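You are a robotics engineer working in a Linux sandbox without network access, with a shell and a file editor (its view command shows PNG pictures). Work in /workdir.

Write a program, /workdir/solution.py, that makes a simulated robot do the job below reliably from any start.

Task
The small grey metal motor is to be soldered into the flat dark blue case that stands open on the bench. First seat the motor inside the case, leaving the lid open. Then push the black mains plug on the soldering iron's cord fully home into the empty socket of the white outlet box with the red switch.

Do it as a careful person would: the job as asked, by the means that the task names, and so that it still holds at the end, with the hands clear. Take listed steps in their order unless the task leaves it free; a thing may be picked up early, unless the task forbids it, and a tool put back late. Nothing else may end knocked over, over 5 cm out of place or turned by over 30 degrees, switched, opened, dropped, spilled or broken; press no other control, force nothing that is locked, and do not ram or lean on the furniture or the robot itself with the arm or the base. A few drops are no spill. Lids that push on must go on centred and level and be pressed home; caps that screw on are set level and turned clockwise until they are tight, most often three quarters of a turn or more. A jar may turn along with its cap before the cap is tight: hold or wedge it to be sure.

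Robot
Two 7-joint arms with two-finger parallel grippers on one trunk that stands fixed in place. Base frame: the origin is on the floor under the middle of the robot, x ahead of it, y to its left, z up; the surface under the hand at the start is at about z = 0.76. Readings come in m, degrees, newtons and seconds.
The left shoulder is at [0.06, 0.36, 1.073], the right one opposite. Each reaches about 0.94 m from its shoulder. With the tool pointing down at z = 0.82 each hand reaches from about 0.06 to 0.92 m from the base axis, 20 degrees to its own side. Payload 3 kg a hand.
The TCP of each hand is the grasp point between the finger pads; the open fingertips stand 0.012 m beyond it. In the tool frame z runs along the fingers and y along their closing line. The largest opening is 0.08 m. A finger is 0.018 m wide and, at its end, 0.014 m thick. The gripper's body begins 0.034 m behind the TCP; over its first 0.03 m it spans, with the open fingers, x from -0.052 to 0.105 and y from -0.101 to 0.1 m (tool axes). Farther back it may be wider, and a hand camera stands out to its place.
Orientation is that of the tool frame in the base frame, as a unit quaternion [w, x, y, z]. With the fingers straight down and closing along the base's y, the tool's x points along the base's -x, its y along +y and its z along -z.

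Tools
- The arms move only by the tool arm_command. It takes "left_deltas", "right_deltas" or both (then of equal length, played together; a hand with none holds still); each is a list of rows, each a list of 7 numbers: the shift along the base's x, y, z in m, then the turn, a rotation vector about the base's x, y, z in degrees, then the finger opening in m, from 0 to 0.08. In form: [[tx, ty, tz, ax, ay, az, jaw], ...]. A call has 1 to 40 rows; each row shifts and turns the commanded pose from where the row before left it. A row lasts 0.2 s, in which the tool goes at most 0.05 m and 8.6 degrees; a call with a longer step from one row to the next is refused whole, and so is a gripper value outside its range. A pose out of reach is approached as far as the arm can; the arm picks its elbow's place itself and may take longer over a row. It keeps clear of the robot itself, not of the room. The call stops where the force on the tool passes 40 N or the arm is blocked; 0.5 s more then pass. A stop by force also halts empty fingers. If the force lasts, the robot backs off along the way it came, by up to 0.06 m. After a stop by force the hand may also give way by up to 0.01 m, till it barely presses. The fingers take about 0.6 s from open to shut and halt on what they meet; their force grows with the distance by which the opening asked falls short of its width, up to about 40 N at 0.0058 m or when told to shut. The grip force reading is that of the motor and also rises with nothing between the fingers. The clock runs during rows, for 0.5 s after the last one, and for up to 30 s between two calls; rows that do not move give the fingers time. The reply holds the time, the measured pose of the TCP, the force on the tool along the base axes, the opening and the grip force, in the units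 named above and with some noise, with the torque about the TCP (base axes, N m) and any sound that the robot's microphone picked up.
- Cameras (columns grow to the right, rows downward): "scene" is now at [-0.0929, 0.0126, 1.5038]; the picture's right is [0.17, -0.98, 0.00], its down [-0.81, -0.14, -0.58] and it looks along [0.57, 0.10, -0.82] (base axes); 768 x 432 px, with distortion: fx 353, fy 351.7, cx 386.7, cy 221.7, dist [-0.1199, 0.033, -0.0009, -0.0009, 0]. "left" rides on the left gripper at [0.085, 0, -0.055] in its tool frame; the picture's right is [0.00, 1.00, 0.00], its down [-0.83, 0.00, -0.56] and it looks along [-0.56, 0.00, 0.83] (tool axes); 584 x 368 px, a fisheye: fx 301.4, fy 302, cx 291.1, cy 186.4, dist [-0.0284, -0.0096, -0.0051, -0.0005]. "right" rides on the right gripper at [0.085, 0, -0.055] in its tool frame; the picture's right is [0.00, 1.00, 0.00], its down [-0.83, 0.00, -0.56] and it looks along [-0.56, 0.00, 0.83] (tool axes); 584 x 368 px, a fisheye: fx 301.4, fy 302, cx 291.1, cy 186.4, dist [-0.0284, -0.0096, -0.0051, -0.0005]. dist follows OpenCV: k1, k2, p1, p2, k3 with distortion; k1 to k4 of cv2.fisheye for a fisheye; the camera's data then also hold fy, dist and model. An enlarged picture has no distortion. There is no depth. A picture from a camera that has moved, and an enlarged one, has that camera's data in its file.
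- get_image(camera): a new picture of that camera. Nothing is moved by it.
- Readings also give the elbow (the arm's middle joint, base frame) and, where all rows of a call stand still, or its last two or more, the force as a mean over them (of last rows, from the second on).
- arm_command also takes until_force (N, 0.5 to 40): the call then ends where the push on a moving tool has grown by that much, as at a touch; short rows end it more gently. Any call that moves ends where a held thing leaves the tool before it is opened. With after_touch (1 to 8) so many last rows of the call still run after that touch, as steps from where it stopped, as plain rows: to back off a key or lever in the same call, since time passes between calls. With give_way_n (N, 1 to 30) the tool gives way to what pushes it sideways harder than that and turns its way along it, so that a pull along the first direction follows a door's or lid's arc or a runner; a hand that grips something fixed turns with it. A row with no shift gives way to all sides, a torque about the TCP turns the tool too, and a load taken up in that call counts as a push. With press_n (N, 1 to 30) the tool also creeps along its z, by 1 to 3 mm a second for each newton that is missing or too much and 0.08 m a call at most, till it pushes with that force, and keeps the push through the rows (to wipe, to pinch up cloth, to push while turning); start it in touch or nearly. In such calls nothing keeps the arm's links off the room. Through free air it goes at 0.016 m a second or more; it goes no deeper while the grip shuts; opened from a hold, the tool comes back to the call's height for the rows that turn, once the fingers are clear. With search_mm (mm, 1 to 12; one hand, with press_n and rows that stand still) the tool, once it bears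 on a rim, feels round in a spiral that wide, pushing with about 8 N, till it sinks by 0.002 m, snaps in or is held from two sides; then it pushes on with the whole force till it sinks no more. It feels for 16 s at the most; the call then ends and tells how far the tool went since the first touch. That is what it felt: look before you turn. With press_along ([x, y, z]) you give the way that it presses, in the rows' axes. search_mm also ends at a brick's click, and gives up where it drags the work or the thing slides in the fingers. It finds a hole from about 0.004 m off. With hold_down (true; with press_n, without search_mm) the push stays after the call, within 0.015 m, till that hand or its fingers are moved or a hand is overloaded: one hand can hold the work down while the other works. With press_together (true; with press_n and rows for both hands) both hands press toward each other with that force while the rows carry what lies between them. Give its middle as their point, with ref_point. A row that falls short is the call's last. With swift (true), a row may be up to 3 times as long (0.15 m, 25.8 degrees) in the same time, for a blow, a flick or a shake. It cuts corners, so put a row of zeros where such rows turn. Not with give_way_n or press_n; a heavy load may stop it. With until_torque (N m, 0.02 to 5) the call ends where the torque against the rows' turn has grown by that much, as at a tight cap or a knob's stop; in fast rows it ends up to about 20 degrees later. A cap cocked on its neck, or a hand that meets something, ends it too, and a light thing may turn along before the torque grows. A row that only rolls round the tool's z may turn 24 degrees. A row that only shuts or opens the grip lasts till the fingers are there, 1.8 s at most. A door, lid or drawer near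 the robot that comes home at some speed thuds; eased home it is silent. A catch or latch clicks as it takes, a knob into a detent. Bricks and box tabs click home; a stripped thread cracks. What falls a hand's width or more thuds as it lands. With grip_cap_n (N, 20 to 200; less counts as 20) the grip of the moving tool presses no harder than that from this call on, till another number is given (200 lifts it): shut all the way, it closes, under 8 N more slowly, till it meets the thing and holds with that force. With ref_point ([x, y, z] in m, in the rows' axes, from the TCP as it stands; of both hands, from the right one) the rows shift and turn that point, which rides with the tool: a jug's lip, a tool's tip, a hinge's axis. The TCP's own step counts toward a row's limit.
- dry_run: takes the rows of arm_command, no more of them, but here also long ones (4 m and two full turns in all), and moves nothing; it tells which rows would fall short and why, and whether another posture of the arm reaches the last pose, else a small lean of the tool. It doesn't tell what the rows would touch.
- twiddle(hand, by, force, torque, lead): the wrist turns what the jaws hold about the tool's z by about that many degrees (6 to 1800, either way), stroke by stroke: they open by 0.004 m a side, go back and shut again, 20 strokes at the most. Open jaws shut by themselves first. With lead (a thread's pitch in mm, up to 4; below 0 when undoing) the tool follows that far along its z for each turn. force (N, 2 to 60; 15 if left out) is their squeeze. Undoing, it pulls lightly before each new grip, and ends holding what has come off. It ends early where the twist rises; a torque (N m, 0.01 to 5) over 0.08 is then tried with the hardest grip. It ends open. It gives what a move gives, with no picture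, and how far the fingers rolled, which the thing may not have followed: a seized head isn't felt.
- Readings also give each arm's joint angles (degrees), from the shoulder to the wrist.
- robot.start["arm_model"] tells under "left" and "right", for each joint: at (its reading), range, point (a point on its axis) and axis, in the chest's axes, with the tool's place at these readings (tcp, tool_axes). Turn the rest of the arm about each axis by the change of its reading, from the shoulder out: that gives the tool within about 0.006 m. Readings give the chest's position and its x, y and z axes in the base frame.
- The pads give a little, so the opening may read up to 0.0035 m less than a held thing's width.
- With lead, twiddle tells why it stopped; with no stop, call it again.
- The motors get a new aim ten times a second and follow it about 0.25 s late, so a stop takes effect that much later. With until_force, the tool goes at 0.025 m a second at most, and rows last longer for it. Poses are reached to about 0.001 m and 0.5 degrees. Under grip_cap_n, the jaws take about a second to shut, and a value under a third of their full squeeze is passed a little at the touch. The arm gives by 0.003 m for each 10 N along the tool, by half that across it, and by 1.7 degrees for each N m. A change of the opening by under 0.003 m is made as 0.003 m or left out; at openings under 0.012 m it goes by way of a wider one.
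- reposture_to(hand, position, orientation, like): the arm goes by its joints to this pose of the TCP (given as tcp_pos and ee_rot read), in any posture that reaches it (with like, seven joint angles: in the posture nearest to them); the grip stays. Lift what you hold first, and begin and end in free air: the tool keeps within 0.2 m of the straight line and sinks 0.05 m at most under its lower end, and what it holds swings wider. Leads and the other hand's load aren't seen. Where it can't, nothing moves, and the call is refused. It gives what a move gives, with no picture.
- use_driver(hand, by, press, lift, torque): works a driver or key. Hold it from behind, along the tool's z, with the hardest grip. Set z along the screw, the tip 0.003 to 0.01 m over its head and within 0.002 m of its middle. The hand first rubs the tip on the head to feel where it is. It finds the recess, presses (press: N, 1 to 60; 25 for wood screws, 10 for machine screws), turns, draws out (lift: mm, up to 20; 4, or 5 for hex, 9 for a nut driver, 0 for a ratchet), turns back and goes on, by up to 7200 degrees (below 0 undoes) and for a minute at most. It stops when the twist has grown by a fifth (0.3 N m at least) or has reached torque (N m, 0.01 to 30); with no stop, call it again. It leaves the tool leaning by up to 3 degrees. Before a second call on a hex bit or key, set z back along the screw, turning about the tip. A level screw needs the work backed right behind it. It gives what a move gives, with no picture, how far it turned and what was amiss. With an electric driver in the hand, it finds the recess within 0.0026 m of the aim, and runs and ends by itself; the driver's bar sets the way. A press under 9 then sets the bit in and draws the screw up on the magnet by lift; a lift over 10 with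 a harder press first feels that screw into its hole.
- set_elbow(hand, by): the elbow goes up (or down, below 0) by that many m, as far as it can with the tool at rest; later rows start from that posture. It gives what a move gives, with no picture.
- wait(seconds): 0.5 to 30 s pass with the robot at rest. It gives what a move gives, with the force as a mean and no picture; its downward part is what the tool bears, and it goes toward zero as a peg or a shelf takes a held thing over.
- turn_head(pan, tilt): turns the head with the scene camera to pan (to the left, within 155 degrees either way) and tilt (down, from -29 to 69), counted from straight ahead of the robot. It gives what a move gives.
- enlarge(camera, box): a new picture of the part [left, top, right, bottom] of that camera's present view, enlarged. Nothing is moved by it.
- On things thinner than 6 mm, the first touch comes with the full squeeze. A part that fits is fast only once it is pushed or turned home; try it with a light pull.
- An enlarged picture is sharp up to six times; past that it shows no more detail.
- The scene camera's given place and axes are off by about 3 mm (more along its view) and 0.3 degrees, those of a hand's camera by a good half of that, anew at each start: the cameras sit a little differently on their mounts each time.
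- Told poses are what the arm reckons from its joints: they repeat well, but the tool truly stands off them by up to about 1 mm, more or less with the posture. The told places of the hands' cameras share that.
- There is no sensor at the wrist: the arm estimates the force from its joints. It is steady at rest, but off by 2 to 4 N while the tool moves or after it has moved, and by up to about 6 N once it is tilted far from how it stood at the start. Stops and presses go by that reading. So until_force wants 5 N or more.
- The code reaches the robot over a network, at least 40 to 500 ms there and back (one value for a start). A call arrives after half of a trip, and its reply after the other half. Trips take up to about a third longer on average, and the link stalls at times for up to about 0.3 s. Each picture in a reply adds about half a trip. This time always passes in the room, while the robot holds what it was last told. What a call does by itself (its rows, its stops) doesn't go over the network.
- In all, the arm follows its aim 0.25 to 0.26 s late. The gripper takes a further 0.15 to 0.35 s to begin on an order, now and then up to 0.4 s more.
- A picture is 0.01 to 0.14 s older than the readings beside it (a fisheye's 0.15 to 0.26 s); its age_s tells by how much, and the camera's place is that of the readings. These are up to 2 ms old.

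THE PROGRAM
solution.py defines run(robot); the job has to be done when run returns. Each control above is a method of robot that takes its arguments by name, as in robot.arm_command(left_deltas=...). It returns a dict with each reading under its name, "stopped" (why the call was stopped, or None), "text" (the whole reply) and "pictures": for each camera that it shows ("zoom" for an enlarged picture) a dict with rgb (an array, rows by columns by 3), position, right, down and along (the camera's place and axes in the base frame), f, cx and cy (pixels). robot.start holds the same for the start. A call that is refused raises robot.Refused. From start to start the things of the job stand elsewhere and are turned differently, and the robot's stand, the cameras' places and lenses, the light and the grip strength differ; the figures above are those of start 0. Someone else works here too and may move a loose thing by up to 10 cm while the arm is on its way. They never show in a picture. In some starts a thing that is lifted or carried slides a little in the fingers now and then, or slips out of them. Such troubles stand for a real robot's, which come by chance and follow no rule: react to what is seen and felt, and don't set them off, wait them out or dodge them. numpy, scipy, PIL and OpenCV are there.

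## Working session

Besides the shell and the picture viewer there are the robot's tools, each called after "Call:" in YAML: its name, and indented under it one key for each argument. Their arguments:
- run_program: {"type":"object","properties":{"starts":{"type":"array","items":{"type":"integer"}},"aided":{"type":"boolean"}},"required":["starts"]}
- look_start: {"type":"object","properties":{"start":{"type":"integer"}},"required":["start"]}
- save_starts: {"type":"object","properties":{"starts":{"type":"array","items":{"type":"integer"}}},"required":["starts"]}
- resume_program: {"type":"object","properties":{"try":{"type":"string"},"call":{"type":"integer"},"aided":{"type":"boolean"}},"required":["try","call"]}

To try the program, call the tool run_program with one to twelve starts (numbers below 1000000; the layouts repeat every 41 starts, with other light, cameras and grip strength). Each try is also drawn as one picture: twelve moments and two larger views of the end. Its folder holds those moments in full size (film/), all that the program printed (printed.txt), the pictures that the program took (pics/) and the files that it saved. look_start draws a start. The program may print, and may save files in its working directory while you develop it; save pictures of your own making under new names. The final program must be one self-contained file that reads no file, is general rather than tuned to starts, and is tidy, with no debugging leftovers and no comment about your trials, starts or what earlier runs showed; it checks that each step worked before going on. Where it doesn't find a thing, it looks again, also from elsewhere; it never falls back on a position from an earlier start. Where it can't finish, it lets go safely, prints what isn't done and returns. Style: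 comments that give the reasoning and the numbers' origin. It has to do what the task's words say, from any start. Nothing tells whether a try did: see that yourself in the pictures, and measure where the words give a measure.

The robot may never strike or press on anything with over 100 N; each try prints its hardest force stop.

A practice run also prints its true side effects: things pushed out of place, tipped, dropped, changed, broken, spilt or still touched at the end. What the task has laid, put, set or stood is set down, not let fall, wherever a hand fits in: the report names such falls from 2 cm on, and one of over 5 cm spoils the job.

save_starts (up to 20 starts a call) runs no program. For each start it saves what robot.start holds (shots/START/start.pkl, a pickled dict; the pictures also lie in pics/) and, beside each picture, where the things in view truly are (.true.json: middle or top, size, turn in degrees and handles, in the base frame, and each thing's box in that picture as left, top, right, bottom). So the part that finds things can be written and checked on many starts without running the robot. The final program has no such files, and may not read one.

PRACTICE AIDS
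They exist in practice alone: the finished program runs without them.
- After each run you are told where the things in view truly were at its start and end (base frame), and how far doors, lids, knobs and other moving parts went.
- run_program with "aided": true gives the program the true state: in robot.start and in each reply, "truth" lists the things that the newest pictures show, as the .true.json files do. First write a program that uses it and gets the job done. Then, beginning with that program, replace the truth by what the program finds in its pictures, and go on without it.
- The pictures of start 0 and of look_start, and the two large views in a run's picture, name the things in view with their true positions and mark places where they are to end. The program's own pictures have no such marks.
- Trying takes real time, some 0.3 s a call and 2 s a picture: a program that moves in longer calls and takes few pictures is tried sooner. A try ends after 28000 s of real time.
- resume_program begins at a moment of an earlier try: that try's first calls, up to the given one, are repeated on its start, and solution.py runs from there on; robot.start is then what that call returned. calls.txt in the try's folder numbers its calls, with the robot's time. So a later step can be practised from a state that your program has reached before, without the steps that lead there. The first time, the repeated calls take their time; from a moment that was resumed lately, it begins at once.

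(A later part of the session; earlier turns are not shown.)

Call:
run_program:
  starts: [145,147,149,150,151,152,153,154,155,179]

```text
start 145: the program ran to its end; ended at 210 s after 127 calls; force stops 0; side effects: none; picture: runs/070_start145/film.png
truly, at the start (base frame, m): small motor middle [0.352, 0.213, 0.77], turned 78.0 degrees; flat bit case middle [0.687, -0.114, 0.768], turned -124.0 degrees; soldering iron plug middle [0.58, -0.076, 0.781], turned 68.0 degrees; socket middle [0.885, -0.06, 0.79], turned -90.0 degrees; large screwdriver middle [0.71, 0.235, 0.771], turned -15.0 degrees; soldering iron cord middle [0.59, 0.18, 0.765]; nipper handle middle [0.715, 0.24, 0.778], turned to 29.8 degrees (shut 0.0, open 30.0); wire nippers middle [0.708, 0.287, 0.767], turned 5.0 degrees; white solvent dish middle [0.59, -0.39, 0.777], turned -90.0 degrees; small screwdriver middle [0.733, 0.192, 0.767], turned -18.0 degrees; blue bottle cap middle [0.75, -0.395, 0.871], turned -90.0 degrees; red test probe middle [0.77, 0.268, 0.77], turned -137.0 degrees; black test probe middle [0.759, 0.339, 0.766], turned 10.0 degrees; steel parts dish middle [0.67, -0.28, 0.77], turned -90.0 degrees; black meter lead middle [0.673, 0.431, 0.763]; red meter plug middle [0.78, 0.392, 0.793], turned -87.0 degrees
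truly, at the end (base frame, m): small motor middle [0.693, -0.117, 0.775], turned 31.0 degrees; flat bit case middle [0.687, -0.114, 0.768], turned -124.0 degrees; soldering iron plug middle [0.885, -0.06, 0.804], turned -90.0 degrees; socket middle [0.885, -0.06, 0.79], turned -90.0 degrees; blue bottle cap middle [0.75, -0.395, 0.871], turned -90.0 degrees; soldering iron cord middle [0.621, 0.164, 0.768]; steel parts dish middle [0.67, -0.28, 0.77], turned -90.0 degrees; large screwdriver middle [0.71, 0.235, 0.771], turned -15.0 degrees; white solvent dish middle [0.59, -0.39, 0.777], turned -90.0 degrees; nipper handle middle [0.715, 0.24, 0.778], turned to 29.8 degrees (shut 0.0, open 30.0); alcohol bottle middle [0.75, -0.395, 0.818], turned -90.0 degrees; small screwdriver middle [0.733, 0.192, 0.767], turned -18.0 degrees; bit case lid middle [0.712, -0.078, 0.816], turned to 95.0 degrees (shut 0.0, open 95.0); wire nippers middle [0.708, 0.287, 0.767], turned 5.0 degrees; spliced stiff wire middle [0.772, -0.294, 0.763], turned -82.0 degrees; red test probe middle [0.77, 0.268, 0.77], turned -137.0 degrees
truly, parts that move: nipper handle turns from 0 (shut) to 30 (open) degrees: 29.8 at the start, 29.8 to 29.8 on the way, 29.8 at the end; bit case lid turns from 0 (shut) to 95 (open) degrees: 95 at the start, 95 to 95 on the way, 95 at the end; iron temperature wheel turns from -125 (shut) to 125 (open) degrees: 25 at the start, 25 to 25 on the way, 25 at the end; bench outlet switch turns from -12 (shut) to 12 (open) degrees: -12 at the start, -12 to -12 on the way, -12 at the end; tweezer leaf turns from 0 (shut) to 3 (open) degrees: 3.2 at the start, 3.2 to 3.2 on the way, 3.2 at the end; stand solder reel turns from -720 (shut) to 720 (open) degrees: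 0 at the start, 0 to 0 on the way, 0 at the end; cells drawer slides from 0 (shut) to 105 (open) mm: 0 at the start, 0 to 0 on the way, 0 at the end; parts box lid turns from 0 (shut) to 110 (open) degrees: 91 at the start, 91 to 91 on the way, 91 at the end
Done.

start 147: the program ran to its end; ended at 253 s after 167 calls; force stops 0; side effects: none; picture: runs/070_start147/film.png
truly, at the start (base frame, m): small motor middle [0.326, 0.134, 0.77], turned 131.0 degrees; flat bit case middle [0.662, 0.207, 0.768], turned -31.0 degrees; soldering iron plug middle [0.682, 0.103, 0.781], turned 94.0 degrees; socket middle [0.935, 0.09, 0.79], turned -90.0 degrees; blue bottle cap middle [0.8, -0.245, 0.871], turned -90.0 degrees; white solvent dish middle [0.64, -0.24, 0.777], turned -90.0 degrees; alcohol bottle middle [0.8, -0.245, 0.818], turned -90.0 degrees; steel parts dish middle [0.72, -0.13, 0.77], turned -90.0 degrees; spliced stiff wire middle [0.822, -0.144, 0.763], turned -82.0 degrees; bit case lid middle [0.624, 0.229, 0.816], turned to 95.0 degrees (shut 0.0, open 95.0); test lamp middle [0.89, -0.095, 0.784], turned -85.0 degrees; large screwdriver middle [0.76, 0.385, 0.771], turned -15.0 degrees; soldering iron cord middle [0.688, 0.378, 0.769]; bench outlet switch middle [0.936, 0.024, 0.796], turned to -12.0 degrees (shut -12.0, open 12.0); nipper handle middle [0.766, 0.39, 0.778], turned to 29.8 degrees (shut 0.0, open 30.0); small screwdriver middle [0.783, 0.342, 0.767], turned -18.0 degrees
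truly, at the end (base frame, m): small motor middle [0.666, 0.204, 0.774], turned 59.0 degrees; flat bit case middle [0.662, 0.207, 0.768], turned -31.0 degrees; soldering iron plug middle [0.935, 0.09, 0.804], turned -90.0 degrees; socket middle [0.935, 0.09, 0.79], turned -90.0 degrees; bit case lid middle [0.624, 0.229, 0.816], turned to 95.0 degrees (shut 0.0, open 95.0); blue bottle cap middle [0.8, -0.245, 0.871], turned -90.0 degrees; soldering iron cord middle [0.741, 0.319, 0.772]; steel parts dish middle [0.72, -0.13, 0.77], turned -90.0 degrees; large screwdriver middle [0.76, 0.385, 0.771], turned -15.0 degrees; white solvent dish middle [0.64, -0.24, 0.777], turned -90.0 degrees; nipper handle middle [0.766, 0.39, 0.778], turned to 29.8 degrees (shut 0.0, open 30.0); alcohol bottle middle [0.8, -0.245, 0.818], turned -90.0 degrees; small screwdriver middle [0.783, 0.342, 0.767], turned -18.0 degrees; wire nippers middle [0.758, 0.437, 0.767], turned 6.0 degrees; spliced stiff wire middle [0.822, -0.144, 0.763], turned -82.0 degrees; red test probe middle [0.82, 0.419, 0.77], turned -138.0 degrees
truly, parts that move: bit case lid turns from 0 (shut) to 95 (open) degrees: 95 at the start, 95 to 95 on the way, 95 at the end; bench outlet switch turns from -12 (shut) to 12 (open) degrees: -12 at the start, -12 to -12 on the way, -12 at the end; nipper handle turns from 0 (shut) to 30 (open) degrees: 29.8 at the start, 29.8 to 29.8 on the way, 29.8 at the end; tweezer leaf turns from 0 (shut) to 3 (open) degrees: 3.2 at the start, 3.2 to 3.2 on the way, 3.2 at the end; stand solder reel turns from -720 (shut) to 720 (open) degrees: 0 at the start, 0 to 0 on the way, 0 at the end; salvage drawer slides from 0 (shut) to 105 (open) mm: 0 at the start, 0 to 0 on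 the way, 0 at the end; sleeves drawer slides from 0 (shut) to 105 (open) mm: 0 at the start, 0 to 0 on the way, 0 at the end; cells drawer slides from 0 (shut) to 105 (open) mm: 0 at the start, 0 to 0 on the way, 0 at the end
Setback: the motor isn't where it was
Done.

start 149: the program ran to its end; ended at 221 s after 142 calls; force stops 0; side effects: none; picture: runs/070_start149/film.png
truly, at the start (base frame, m): small motor middle [0.314, -0.013, 0.77], turned -84.0 degrees; flat bit case middle [0.6, -0.029, 0.768], turned 16.0 degrees; soldering iron plug middle [0.577, 0.163, 0.781], turned -119.0 degrees; socket middle [0.885, 0.04, 0.79], turned -90.0 degrees; blue bottle cap middle [0.75, -0.295, 0.871], turned -90.0 degrees; white solvent dish middle [0.59, -0.29, 0.777], turned -90.0 degrees; alcohol bottle middle [0.75, -0.295, 0.818], turned -90.0 degrees; steel parts dish middle [0.67, -0.18, 0.77], turned -90.0 degrees; soldering iron cord middle [0.568, 0.303, 0.765]; bit case lid middle [0.558, -0.041, 0.816], turned to 95.0 degrees (shut 0.0, open 95.0); spliced stiff wire middle [0.772, -0.194, 0.763], turned -82.0 degrees; large screwdriver middle [0.71, 0.335, 0.771], turned -15.0 degrees; nipper handle middle [0.715, 0.34, 0.778], turned to 29.8 degrees (shut 0.0, open 30.0); test lamp middle [0.84, -0.145, 0.784], turned -85.0 degrees; small screwdriver middle [0.733, 0.292, 0.767], turned -18.0 degrees; wire nippers middle [0.708, 0.387, 0.767], turned 5.0 degrees
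truly, at the end (base frame, m): small motor middle [0.599, -0.029, 0.774], turned -164.0 degrees; flat bit case middle [0.6, -0.029, 0.768], turned 16.0 degrees; soldering iron plug middle [0.885, 0.04, 0.804], turned -90.0 degrees; socket middle [0.885, 0.04, 0.79], turned -90.0 degrees; blue bottle cap middle [0.75, -0.295, 0.871], turned -90.0 degrees; bit case lid middle [0.558, -0.041, 0.816], turned to 95.0 degrees (shut 0.0, open 95.0); soldering iron cord middle [0.617, 0.276, 0.768]; steel parts dish middle [0.67, -0.18, 0.77], turned -90.0 degrees; large screwdriver middle [0.71, 0.335, 0.771], turned -15.0 degrees; white solvent dish middle [0.59, -0.29, 0.777], turned -90.0 degrees; nipper handle middle [0.715, 0.34, 0.778], turned to 29.8 degrees (shut 0.0, open 30.0); alcohol bottle middle [0.75, -0.295, 0.818], turned -90.0 degrees; small screwdriver middle [0.733, 0.292, 0.767], turned -18.0 degrees; spliced stiff wire middle [0.772, -0.194, 0.763], turned -82.0 degrees; wire nippers middle [0.708, 0.387, 0.767], turned 5.0 degrees; red test probe middle [0.77, 0.368, 0.77], turned -137.0 degrees
truly, parts that move: bit case lid turns from 0 (shut) to 95 (open) degrees: 95 at the start, 95 to 95 on the way, 95 at the end; nipper handle turns from 0 (shut) to 30 (open) degrees: 29.8 at the start, 29.8 to 29.8 on the way, 29.8 at the end; iron temperature wheel turns from -125 (shut) to 125 (open) degrees: 25 at the start, 25 to 25 on the way, 25 at the end; bench outlet switch turns from -12 (shut) to 12 (open) degrees: -12 at the start, -12 to -12 on the way, -12 at the end; tweezer leaf turns from 0 (shut) to 3 (open) degrees: 3.2 at the start, 3.2 to 3.2 on the way, 3.2 at the end; stand solder reel turns from -720 (shut) to 720 (open) degrees: 0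 at the start, 0 to 0 on the way, 0 at the end; salvage drawer slides from 0 (shut) to 105 (open) mm: 0 at the start, 0 to 0 on the way, 0 at the end; cells drawer slides from 0 (shut) to 105 (open) mm: 0 at the start, 0 to 0 on the way, 0 at the end
Setback: the motor isn't where it was
Done.

start 150: the program ran to its end; ended at 185 s after 137 calls; force stops 0; side effects: none; picture: runs/070_start150/film.png
truly, at the start (base frame, m): small motor middle [0.402, 0.047, 0.77], turned -174.0 degrees; flat bit case middle [0.61, 0.112, 0.768], turned -133.0 degrees; soldering iron plug middle [0.662, -0.005, 0.781], turned 121.0 degrees; socket middle [0.885, 0.04, 0.79], turned -90.0 degrees; blue bottle cap middle [0.75, -0.295, 0.871], turned -90.0 degrees; alcohol bottle middle [0.75, -0.295, 0.818], turned -90.0 degrees; bit case lid middle [0.64, 0.144, 0.816], turned to 95.0 degrees (shut 0.0, open 95.0); soldering iron cord middle [0.609, 0.283, 0.765]; large screwdriver middle [0.71, 0.335, 0.771], turned -15.0 degrees; steel parts dish middle [0.67, -0.18, 0.77], turned -90.0 degrees; white solvent dish middle [0.59, -0.29, 0.777], turned -90.0 degrees; spliced stiff wire middle [0.772, -0.194, 0.763], turned -82.0 degrees; nipper handle middle [0.715, 0.34, 0.778], turned to 29.8 degrees (shut 0.0, open 30.0); small screwdriver middle [0.733, 0.292, 0.767], turned -18.0 degrees; wire nippers middle [0.708, 0.387, 0.767], turned 5.0 degrees; test lamp middle [0.84, -0.145, 0.784], turned -85.0 degrees
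truly, at the end (base frame, m): small motor middle [0.607, 0.108, 0.775], turned -158.0 degrees; flat bit case middle [0.61, 0.112, 0.768], turned -133.0 degrees; soldering iron plug middle [0.885, 0.04, 0.804], turned -90.0 degrees; socket middle [0.885, 0.04, 0.79], turned -90.0 degrees; blue bottle cap middle [0.75, -0.295, 0.871], turned -90.0 degrees; bit case lid middle [0.64, 0.144, 0.816], turned to 95.0 degrees (shut 0.0, open 95.0); soldering iron cord middle [0.63, 0.249, 0.77]; steel parts dish middle [0.67, -0.18, 0.77], turned -90.0 degrees; large screwdriver middle [0.71, 0.335, 0.771], turned -15.0 degrees; white solvent dish middle [0.59, -0.29, 0.777], turned -90.0 degrees; nipper handle middle [0.715, 0.34, 0.778], turned to 29.8 degrees (shut 0.0, open 30.0); alcohol bottle middle [0.75, -0.295, 0.818], turned -90.0 degrees; small screwdriver middle [0.733, 0.292, 0.767], turned -18.0 degrees; spliced stiff wire middle [0.772, -0.194, 0.763], turned -82.0 degrees; wire nippers middle [0.708, 0.387, 0.767], turned 5.0 degrees; red test probe middle [0.77, 0.368, 0.77], turned -137.0 degrees
truly, parts that move: bit case lid turns from 0 (shut) to 95 (open) degrees: 95 at the start, 95 to 95 on the way, 95 at the end; nipper handle turns from 0 (shut) to 30 (open) degrees: 29.8 at the start, 29.8 to 29.8 on the way, 29.8 at the end; tweezer leaf turns from 0 (shut) to 3 (open) degrees: 3.2 at the start, 3.2 to 3.2 on the way, 3.2 at the end; iron temperature wheel turns from -125 (shut) to 125 (open) degrees: 25 at the start, 25 to 25 on the way, 25 at the end; bench outlet switch turns from -12 (shut) to 12 (open) degrees: -12 at the start, -12 to -12 on the way, -12 at the end; stand solder reel turns from -720 (shut) to 720 (open) degrees: 0 at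 the start, 0 to 0 on the way, 0 at the end; cells drawer slides from 0 (shut) to 105 (open) mm: 0 at the start, 0 to 0 on the way, 0 at the end; salvage drawer slides from 0 (shut) to 105 (open) mm: 0 at the start, 0 to 0 on the way, 0 at the end
Done.

start 151: the program ran to its end; ended at 356 s after 216 calls; force stops 0; side effects: none; picture: runs/070_start151/film.png
truly, at the start (base frame, m): small motor middle [0.363, 0.173, 0.77], turned 79.0 degrees; flat bit case middle [0.542, -0.175, 0.768], turned -160.0 degrees; soldering iron plug middle [0.619, 0.047, 0.781], turned -164.0 degrees; socket middle [0.885, -0.06, 0.79], turned -90.0 degrees; bit case lid middle [0.583, -0.16, 0.816], turned to 95.0 degrees (shut 0.0, open 95.0); blue bottle cap middle [0.75, -0.395, 0.871], turned -90.0 degrees; steel parts dish middle [0.67, -0.28, 0.77], turned -90.0 degrees; white solvent dish middle [0.59, -0.39, 0.777], turned -90.0 degrees; soldering iron cord middle [0.583, 0.201, 0.764]; large screwdriver middle [0.71, 0.235, 0.771], turned -15.0 degrees; alcohol bottle middle [0.75, -0.395, 0.818], turned -90.0 degrees; spliced stiff wire middle [0.772, -0.294, 0.763], turned -82.0 degrees; nipper handle middle [0.715, 0.24, 0.778], turned to 29.8 degrees (shut 0.0, open 30.0); wire nippers middle [0.708, 0.287, 0.767], turned 5.0 degrees; small screwdriver middle [0.733, 0.192, 0.767], turned -18.0 degrees; test lamp middle [0.84, -0.245, 0.784], turned -85.0 degrees
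truly, at the end (base frame, m): small motor middle [0.535, -0.178, 0.774], turned -160.0 degrees; flat bit case middle [0.542, -0.175, 0.768], turned -160.0 degrees; soldering iron plug middle [0.885, -0.06, 0.804], turned -90.0 degrees; socket middle [0.885, -0.06, 0.79], turned -90.0 degrees; bit case lid middle [0.583, -0.16, 0.816], turned to 95.0 degrees (shut 0.0, open 95.0); blue bottle cap middle [0.75, -0.395, 0.871], turned -90.0 degrees; soldering iron cord middle [0.64, 0.185, 0.766]; steel parts dish middle [0.67, -0.28, 0.77], turned -90.0 degrees; large screwdriver middle [0.71, 0.235, 0.771], turned -15.0 degrees; white solvent dish middle [0.59, -0.39, 0.777], turned -90.0 degrees; nipper handle middle [0.715, 0.24, 0.778], turned to 29.8 degrees (shut 0.0, open 30.0); alcohol bottle middle [0.75, -0.395, 0.818], turned -90.0 degrees; small screwdriver middle [0.733, 0.192, 0.767], turned -18.0 degrees; wire nippers middle [0.708, 0.287, 0.767], turned 5.0 degrees; spliced stiff wire middle [0.772, -0.294, 0.763], turned -82.0 degrees; red test probe middle [0.77, 0.268, 0.77], turned -137.0 degrees
truly, parts that move: bit case lid turns from 0 (shut) to 95 (open) degrees: 95 at the start, 95 to 95 on the way, 95 at the end; nipper handle turns from 0 (shut) to 30 (open) degrees: 29.8 at the start, 29.8 to 29.8 on the way, 29.8 at the end; iron temperature wheel turns from -125 (shut) to 125 (open) degrees: 25 at the start, 25 to 25 on the way, 25 at the end; bench outlet switch turns from -12 (shut) to 12 (open) degrees: -12 at the start, -12 to -12 on the way, -12 at the end; tweezer leaf turns from 0 (shut) to 3 (open) degrees: 3.2 at the start, 3.2 to 3.2 on the way, 3.2 at the end; stand solder reel turns from -720 (shut) to 720 (open) degrees: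 0 at the start, 0 to 0 on the way, 0 at the end; parts box lid turns from 0 (shut) to 110 (open) degrees: 91 at the start, 91 to 91 on the way, 91 at the end
Setback: the motor isn't where it was
Setback: stopped in row 8 (left hand): the held thing left the tool; the commanded pose is now the measured one
Done.

start 152: the program ran to its end; ended at 333 s after 234 calls; force stops 0; side effects: none; picture: runs/070_start152/film.png
truly, at the start (base frame, m): small motor middle [0.319, 0.249, 0.77], turned -69.0 degrees; flat bit case middle [0.617, -0.06, 0.768], turned 79.0 degrees; soldering iron plug middle [0.742, -0.042, 0.781], turned 112.0 degrees; socket middle [0.885, 0.04, 0.79], turned -90.0 degrees; large screwdriver middle [0.71, 0.335, 0.771], turned -15.0 degrees; soldering iron cord middle [0.619, 0.264, 0.764]; nipper handle middle [0.715, 0.34, 0.778], turned to 29.8 degrees (shut 0.0, open 30.0); wire nippers middle [0.708, 0.387, 0.767], turned 5.0 degrees; small screwdriver middle [0.733, 0.292, 0.767], turned -18.0 degrees; bit case lid middle [0.608, -0.103, 0.816], turned to 95.0 degrees (shut 0.0, open 95.0); blue bottle cap middle [0.75, -0.295, 0.871], turned -90.0 degrees; white solvent dish middle [0.59, -0.29, 0.777], turned -90.0 degrees; red test probe middle [0.77, 0.368, 0.77], turned -137.0 degrees; black test probe middle [0.759, 0.439, 0.766], turned 10.0 degrees; black meter lead middle [0.673, 0.531, 0.763]; red meter plug middle [0.781, 0.492, 0.793], turned -87.0 degrees
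truly, at the end (base frame, m): small motor middle [0.622, -0.057, 0.774], turned 54.0 degrees; flat bit case middle [0.617, -0.06, 0.768], turned 79.0 degrees; soldering iron plug middle [0.885, 0.04, 0.804], turned -90.0 degrees; socket middle [0.885, 0.04, 0.79], turned -90.0 degrees; bit case lid middle [0.608, -0.103, 0.816], turned to 95.0 degrees (shut 0.0, open 95.0); blue bottle cap middle [0.75, -0.295, 0.871], turned -90.0 degrees; soldering iron cord middle [0.64, 0.255, 0.769]; steel parts dish middle [0.67, -0.18, 0.77], turned -90.0 degrees; large screwdriver middle [0.71, 0.335, 0.771], turned -15.0 degrees; white solvent dish middle [0.59, -0.29, 0.777], turned -90.0 degrees; nipper handle middle [0.715, 0.34, 0.778], turned to 29.8 degrees (shut 0.0, open 30.0); alcohol bottle middle [0.75, -0.295, 0.818], turned -90.0 degrees; small screwdriver middle [0.733, 0.292, 0.767], turned -18.0 degrees; wire nippers middle [0.708, 0.387, 0.767], turned 5.0 degrees; spliced stiff wire middle [0.772, -0.194, 0.763], turned -82.0 degrees; red test probe middle [0.77, 0.368, 0.77], turned -137.0 degrees
truly, parts that move: nipper handle turns from 0 (shut) to 30 (open) degrees: 29.8 at the start, 29.8 to 29.8 on the way, 29.8 at the end; bit case lid turns from 0 (shut) to 95 (open) degrees: 95 at the start, 95 to 95 on the way, 95 at the end; tweezer leaf turns from 0 (shut) to 3 (open) degrees: 3.2 at the start, 3.2 to 3.2 on the way, 3.2 at the end; iron temperature wheel turns from -125 (shut) to 125 (open) degrees: 25 at the start, 25 to 25 on the way, 25 at the end; bench outlet switch turns from -12 (shut) to 12 (open) degrees: -12 at the start, -12 to -12 on the way, -12 at the end; cells drawer slides from 0 (shut) to 105 (open) mm: 0 at the start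, 0 to 0 on the way, 0 at the end; capacitors drawer slides from 0 (shut) to 105 (open) mm: 0 at the start, 0 to 0 on the way, 0 at the end; stand solder reel turns from -720 (shut) to 720 (open) degrees: 0 at the start, 0 to 0 on the way, 0 at the end
Setback: the motor isn't where it was
Setback: stopped in row 36 (left hand): the held thing left the tool; the commanded pose is now the measured one
Setback: stopped in row 6 (left hand): the held thing left the tool; the commanded pose is now the measured one
Done.

start 153: the program ran to its end; ended at 451 s after 299 calls; force stops 0; side effects: none; picture: runs/070_start153/film.png
truly, at the start (base frame, m): small motor middle [0.423, 0.192, 0.77], turned 17.0 degrees; flat bit case middle [0.559, -0.09, 0.768], turned 149.0 degrees; soldering iron plug middle [0.721, -0.034, 0.781], turned -137.0 degrees; socket middle [0.885, -0.06, 0.79], turned -90.0 degrees; bit case lid middle [0.597, -0.112, 0.816], turned to 95.0 degrees (shut 0.0, open 95.0); blue bottle cap middle [0.75, -0.395, 0.871], turned -90.0 degrees; steel parts dish middle [0.67, -0.28, 0.77], turned -90.0 degrees; alcohol bottle middle [0.75, -0.395, 0.818], turned -90.0 degrees; white solvent dish middle [0.59, -0.39, 0.777], turned -90.0 degrees; spliced stiff wire middle [0.772, -0.294, 0.763], turned -82.0 degrees; test lamp middle [0.84, -0.245, 0.784], turned -85.0 degrees; soldering iron cord middle [0.605, 0.189, 0.764]; large screwdriver middle [0.71, 0.235, 0.771], turned -15.0 degrees; bench outlet switch middle [0.886, -0.126, 0.796], turned to -12.0 degrees (shut -12.0, open 12.0); nipper handle middle [0.715, 0.24, 0.778], turned to 29.8 degrees (shut 0.0, open 30.0); small screwdriver middle [0.733, 0.192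, 0.767], turned -18.0 degrees
truly, at the end (base frame, m): small motor middle [0.552, -0.089, 0.775], turned 149.0 degrees; flat bit case middle [0.559, -0.09, 0.768], turned 149.0 degrees; soldering iron plug middle [0.885, -0.06, 0.804], turned -90.0 degrees; socket middle [0.885, -0.06, 0.79], turned -90.0 degrees; blue bottle cap middle [0.75, -0.395, 0.871], turned -90.0 degrees; bit case lid middle [0.597, -0.112, 0.816], turned to 95.0 degrees (shut 0.0, open 95.0); soldering iron cord middle [0.649, 0.18, 0.766]; steel parts dish middle [0.67, -0.28, 0.77], turned -90.0 degrees; large screwdriver middle [0.71, 0.235, 0.771], turned -15.0 degrees; white solvent dish middle [0.59, -0.39, 0.777], turned -90.0 degrees; nipper handle middle [0.715, 0.24, 0.778], turned to 29.8 degrees (shut 0.0, open 30.0); alcohol bottle middle [0.75, -0.395, 0.818], turned -90.0 degrees; small screwdriver middle [0.733, 0.192, 0.767], turned -18.0 degrees; wire nippers middle [0.708, 0.287, 0.767], turned 5.0 degrees; spliced stiff wire middle [0.772, -0.294, 0.763], turned -82.0 degrees; red test probe middle [0.77, 0.268, 0.77], turned -137.0 degrees
truly, parts that move: bit case lid turns from 0 (shut) to 95 (open) degrees: 95 at the start, 95 to 95 on the way, 95 at the end; bench outlet switch turns from -12 (shut) to 12 (open) degrees: -12 at the start, -12 to -12 on the way, -12 at the end; nipper handle turns from 0 (shut) to 30 (open) degrees: 29.8 at the start, 29.8 to 29.8 on the way, 29.8 at the end; tweezer leaf turns from 0 (shut) to 3 (open) degrees: 3.2 at the start, 3.2 to 3.2 on the way, 3.2 at the end; stand solder reel turns from -720 (shut) to 720 (open) degrees: 0 at the start, 0 to 0 on the way, 0 at the end; parts box lid turns from 0 (shut) to 110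 (open) degrees: 91 at the start, 91 to 91 on the way, 91 at the end
Setback: stopped in row 14 (left hand): the held thing left the tool; the commanded pose is now the measured one
Setback: stopped in row 3 (left hand): the held thing left the tool; the commanded pose is now the measured one
Setback: stopped in row 3 (left hand): the held thing left the tool; the commanded pose is now the measured one
Done.

start 154: the program ran to its end; ended at 326 s after 196 calls; force stops 0; side effects: none; picture: runs/070_start154/film.png
truly, at the start (base frame, m): small motor middle [0.465, 0.068, 0.77], turned 57.0 degrees; flat bit case middle [0.611, 0.143, 0.768], turned -142.0 degrees; soldering iron plug middle [0.755, 0.159, 0.781], turned 81.0 degrees; socket middle [0.885, 0.09, 0.79], turned -90.0 degrees; blue bottle cap middle [0.75, -0.245, 0.871], turned -90.0 degrees; alcohol bottle middle [0.75, -0.245, 0.818], turned -90.0 degrees; steel parts dish middle [0.67, -0.13, 0.77], turned -90.0 degrees; white solvent dish middle [0.59, -0.24, 0.777], turned -90.0 degrees; spliced stiff wire middle [0.772, -0.144, 0.763], turned -82.0 degrees; test lamp middle [0.84, -0.095, 0.784], turned -85.0 degrees; large screwdriver middle [0.71, 0.385, 0.771], turned -15.0 degrees; soldering iron cord middle [0.618, 0.34, 0.764]; nipper handle middle [0.716, 0.39, 0.778], turned to 29.8 degrees (shut 0.0, open 30.0); wire nippers middle [0.708, 0.437, 0.767], turned 5.0 degrees; bit case lid middle [0.645, 0.17, 0.816], turned to 95.0 degrees (shut 0.0, open 95.0); bench outlet switch middle [0.886, 0.024, 0.796], turned to -12.0 degrees (shut -12.0, open 12.0)
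truly, at the end (base frame, m): small motor middle [0.606, 0.144, 0.774], turned 39.0 degrees; flat bit case middle [0.611, 0.143, 0.768], turned -142.0 degrees; soldering iron plug middle [0.885, 0.09, 0.804], turned -90.0 degrees; socket middle [0.885, 0.09, 0.79], turned -90.0 degrees; blue bottle cap middle [0.75, -0.245, 0.871], turned -90.0 degrees; bit case lid middle [0.645, 0.17, 0.816], turned to 95.0 degrees (shut 0.0, open 95.0); soldering iron cord middle [0.624, 0.331, 0.769]; steel parts dish middle [0.67, -0.13, 0.77], turned -90.0 degrees; large screwdriver middle [0.71, 0.385, 0.771], turned -15.0 degrees; white solvent dish middle [0.59, -0.24, 0.777], turned -90.0 degrees; nipper handle middle [0.716, 0.39, 0.778], turned to 29.8 degrees (shut 0.0, open 30.0); alcohol bottle middle [0.75, -0.245, 0.818], turned -90.0 degrees; small screwdriver middle [0.733, 0.342, 0.767], turned -18.0 degrees; wire nippers middle [0.708, 0.437, 0.767], turned 5.0 degrees; spliced stiff wire middle [0.772, -0.144, 0.763], turned -82.0 degrees; red test probe middle [0.77, 0.418, 0.77], turned -137.0 degrees
truly, parts that move: nipper handle turns from 0 (shut) to 30 (open) degrees: 29.8 at the start, 29.8 to 29.8 on the way, 29.8 at the end; bit case lid turns from 0 (shut) to 95 (open) degrees: 95 at the start, 95 to 95 on the way, 95 at the end; bench outlet switch turns from -12 (shut) to 12 (open) degrees: -12 at the start, -12 to -12 on the way, -12 at the end; tweezer leaf turns from 0 (shut) to 3 (open) degrees: 3.2 at the start, 3.2 to 3.2 on the way, 3.2 at the end; stand solder reel turns from -720 (shut) to 720 (open) degrees: 0 at the start, 0 to 0 on the way, 0 at the end; salvage drawer slides from 0 (shut) to 105 (open) mm: 0 at the start, 0 to 0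 on the way, 0 at the end; sleeves drawer slides from 0 (shut) to 105 (open) mm: 0 at the start, 0 to 0 on the way, 0 at the end; cells drawer slides from 0 (shut) to 105 (open) mm: 0 at the start, 0 to 0 on the way, 0 at the end
Setback: stopped in row 9 (left hand): the held thing left the tool; the commanded pose is now the measured one
Setback: stopped in row 3 (left hand): the held thing left the tool; the commanded pose is now the measured one
Done.

start 155: the program ran to its end; ended at 253 s after 144 calls; force stops 0; side effects: none; picture: runs/070_start155/film.png
truly, at the start (base frame, m): small motor middle [0.698, -0.016, 0.77], turned 9.0 degrees; flat bit case middle [0.572, -0.096, 0.768], turned -41.0 degrees; soldering iron plug middle [0.629, 0.111, 0.781], turned 86.0 degrees; socket middle [0.885, -0.01, 0.79], turned -90.0 degrees; large screwdriver middle [0.71, 0.285, 0.771], turned -15.0 degrees; soldering iron cord middle [0.608, 0.261, 0.765]; bit case lid middle [0.539, -0.067, 0.816], turned to 95.0 degrees (shut 0.0, open 95.0); nipper handle middle [0.715, 0.29, 0.778], turned to 29.8 degrees (shut 0.0, open 30.0); small screwdriver middle [0.733, 0.242, 0.767], turned -18.0 degrees; white solvent dish middle [0.59, -0.34, 0.777], turned -90.0 degrees; wire nippers middle [0.708, 0.337, 0.767], turned 5.0 degrees; blue bottle cap middle [0.75, -0.345, 0.871], turned -90.0 degrees; red test probe middle [0.77, 0.318, 0.77], turned -137.0 degrees; steel parts dish middle [0.67, -0.23, 0.77], turned -90.0 degrees; old toothbrush middle [0.793, 0.304, 0.767], turned -37.0 degrees; black test probe middle [0.759, 0.389, 0.766], turned 10.0 degrees
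truly, at the end (base frame, m): small motor middle [0.575, -0.103, 0.774], turned -18.0 degrees; flat bit case middle [0.572, -0.096, 0.768], turned -41.0 degrees; soldering iron plug middle [0.885, -0.01, 0.804], turned -90.0 degrees; socket middle [0.885, -0.01, 0.79], turned -90.0 degrees; blue bottle cap middle [0.75, -0.345, 0.871], turned -90.0 degrees; soldering iron cord middle [0.618, 0.214, 0.773]; bit case lid middle [0.539, -0.067, 0.816], turned to 95.0 degrees (shut 0.0, open 95.0); steel parts dish middle [0.67, -0.23, 0.77], turned -90.0 degrees; large screwdriver middle [0.71, 0.285, 0.771], turned -15.0 degrees; white solvent dish middle [0.59, -0.34, 0.777], turned -90.0 degrees; nipper handle middle [0.715, 0.29, 0.778], turned to 29.8 degrees (shut 0.0, open 30.0); alcohol bottle middle [0.75, -0.345, 0.818], turned -90.0 degrees; small screwdriver middle [0.733, 0.242, 0.767], turned -18.0 degrees; spliced stiff wire middle [0.772, -0.244, 0.763], turned -82.0 degrees; wire nippers middle [0.708, 0.337, 0.767], turned 5.0 degrees; red test probe middle [0.77, 0.318, 0.77], turned -138.0 degrees
truly, parts that move: bit case lid turns from 0 (shut) to 95 (open) degrees: 95 at the start, 95 to 95 on the way, 95 at the end; nipper handle turns from 0 (shut) to 30 (open) degrees: 29.8 at the start, 29.8 to 29.8 on the way, 29.8 at the end; iron temperature wheel turns from -125 (shut) to 125 (open) degrees: 25 at the start, 25 to 25 on the way, 25 at the end; bench outlet switch turns from -12 (shut) to 12 (open) degrees: -12 at the start, -12 to -12 on the way, -12 at the end; stand solder reel turns from -720 (shut) to 720 (open) degrees: 0 at the start, 0 to 0 on the way, 0 at the end; cells drawer slides from 0 (shut) to 105 (open) mm: 0 at the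 start, 0 to 0 on the way, 0 at the end; salvage drawer slides from 0 (shut) to 105 (open) mm: 0 at the start, 0 to 0 on the way, 0 at the end; resistors drawer slides from 0 (shut) to 105 (open) mm: 0 at the start, 0 to 0 on the way, 0 at the end
Setback: stopped in row 3 (right hand): the held thing left the tool; the commanded pose is now the measured one
Done.

start 179: the program ran to its end; ended at 479 s after 334 calls; force stops 0; side effects: none; picture: runs/070_start179/film.png
truly, at the start (base frame, m): small motor middle [0.348, 0.189, 0.77], turned -104.0 degrees; flat bit case middle [0.645, -0.104, 0.768], turned -119.0 degrees; soldering iron plug middle [0.718, 0.007, 0.781], turned 126.0 degrees; socket middle [0.885, -0.06, 0.79], turned -90.0 degrees; large screwdriver middle [0.71, 0.235, 0.771], turned -15.0 degrees; soldering iron cord middle [0.613, 0.195, 0.764]; blue bottle cap middle [0.75, -0.395, 0.871], turned -90.0 degrees; white solvent dish middle [0.59, -0.39, 0.777], turned -90.0 degrees; nipper handle middle [0.715, 0.24, 0.778], turned to 29.8 degrees (shut 0.0, open 30.0); wire nippers middle [0.708, 0.287, 0.767], turned 5.0 degrees; steel parts dish middle [0.67, -0.28, 0.77], turned -90.0 degrees; alcohol bottle middle [0.75, -0.395, 0.818], turned -90.0 degrees; small screwdriver middle [0.733, 0.192, 0.767], turned -18.0 degrees; black meter lead middle [0.673, 0.431, 0.763]; bit case lid middle [0.666, -0.066, 0.816], turned to 95.0 degrees (shut 0.0, open 95.0); spliced stiff wire middle [0.772, -0.294, 0.763], turned -82.0 degrees
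truly, at the end (base frame, m): small motor middle [0.641, -0.108, 0.774], turned -120.0 degrees; flat bit case middle [0.645, -0.104, 0.768], turned -119.0 degrees; soldering iron plug middle [0.885, -0.06, 0.804], turned -90.0 degrees; socket middle [0.885, -0.06, 0.79], turned -90.0 degrees; blue bottle cap middle [0.75, -0.395, 0.871], turned -90.0 degrees; soldering iron cord middle [0.651, 0.17, 0.772]; steel parts dish middle [0.67, -0.28, 0.77], turned -90.0 degrees; large screwdriver middle [0.71, 0.235, 0.771], turned -15.0 degrees; white solvent dish middle [0.59, -0.39, 0.777], turned -90.0 degrees; nipper handle middle [0.715, 0.24, 0.778], turned to 29.8 degrees (shut 0.0, open 30.0); alcohol bottle middle [0.75, -0.395, 0.818], turned -90.0 degrees; small screwdriver middle [0.733, 0.192, 0.767], turned -18.0 degrees; bit case lid middle [0.666, -0.066, 0.816], turned to 95.0 degrees (shut 0.0, open 95.0); wire nippers middle [0.708, 0.287, 0.767], turned 5.0 degrees; spliced stiff wire middle [0.772, -0.294, 0.763], turned -82.0 degrees; red test probe middle [0.77, 0.269, 0.77], turned -138.0 degrees
truly, parts that move: nipper handle turns from 0 (shut) to 30 (open) degrees: 29.8 at the start, 29.8 to 29.8 on the way, 29.8 at the end; bit case lid turns from 0 (shut) to 95 (open) degrees: 95 at the start, 95 to 95 on the way, 95 at the end; iron temperature wheel turns from -125 (shut) to 125 (open) degrees: 25 at the start, 25 to 25 on the way, 25 at the end; bench outlet switch turns from -12 (shut) to 12 (open) degrees: -12 at the start, -12 to -12 on the way, -12 at the end; tweezer leaf turns from 0 (shut) to 3 (open) degrees: 3.2 at the start, 3.2 to 3.2 on the way, 3.2 at the end; stand solder reel turns from -720 (shut) to 720 (open) degrees: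 0 at the start, 0 to 0 on the way, 0 at the end; parts box lid turns from 0 (shut) to 110 (open) degrees: 91 at the start, 91 to 91 on the way, 91 at the end
Setback: stopped in row 13 (left hand): the held thing left the tool; the commanded pose is now the measured one
Setback: stopped in row 4 (left hand): the held thing left the tool; the commanded pose is now the measured one
Setback: stopped in row 5 (left hand): the held thing left the tool; the commanded pose is now the measured one
Done.
```

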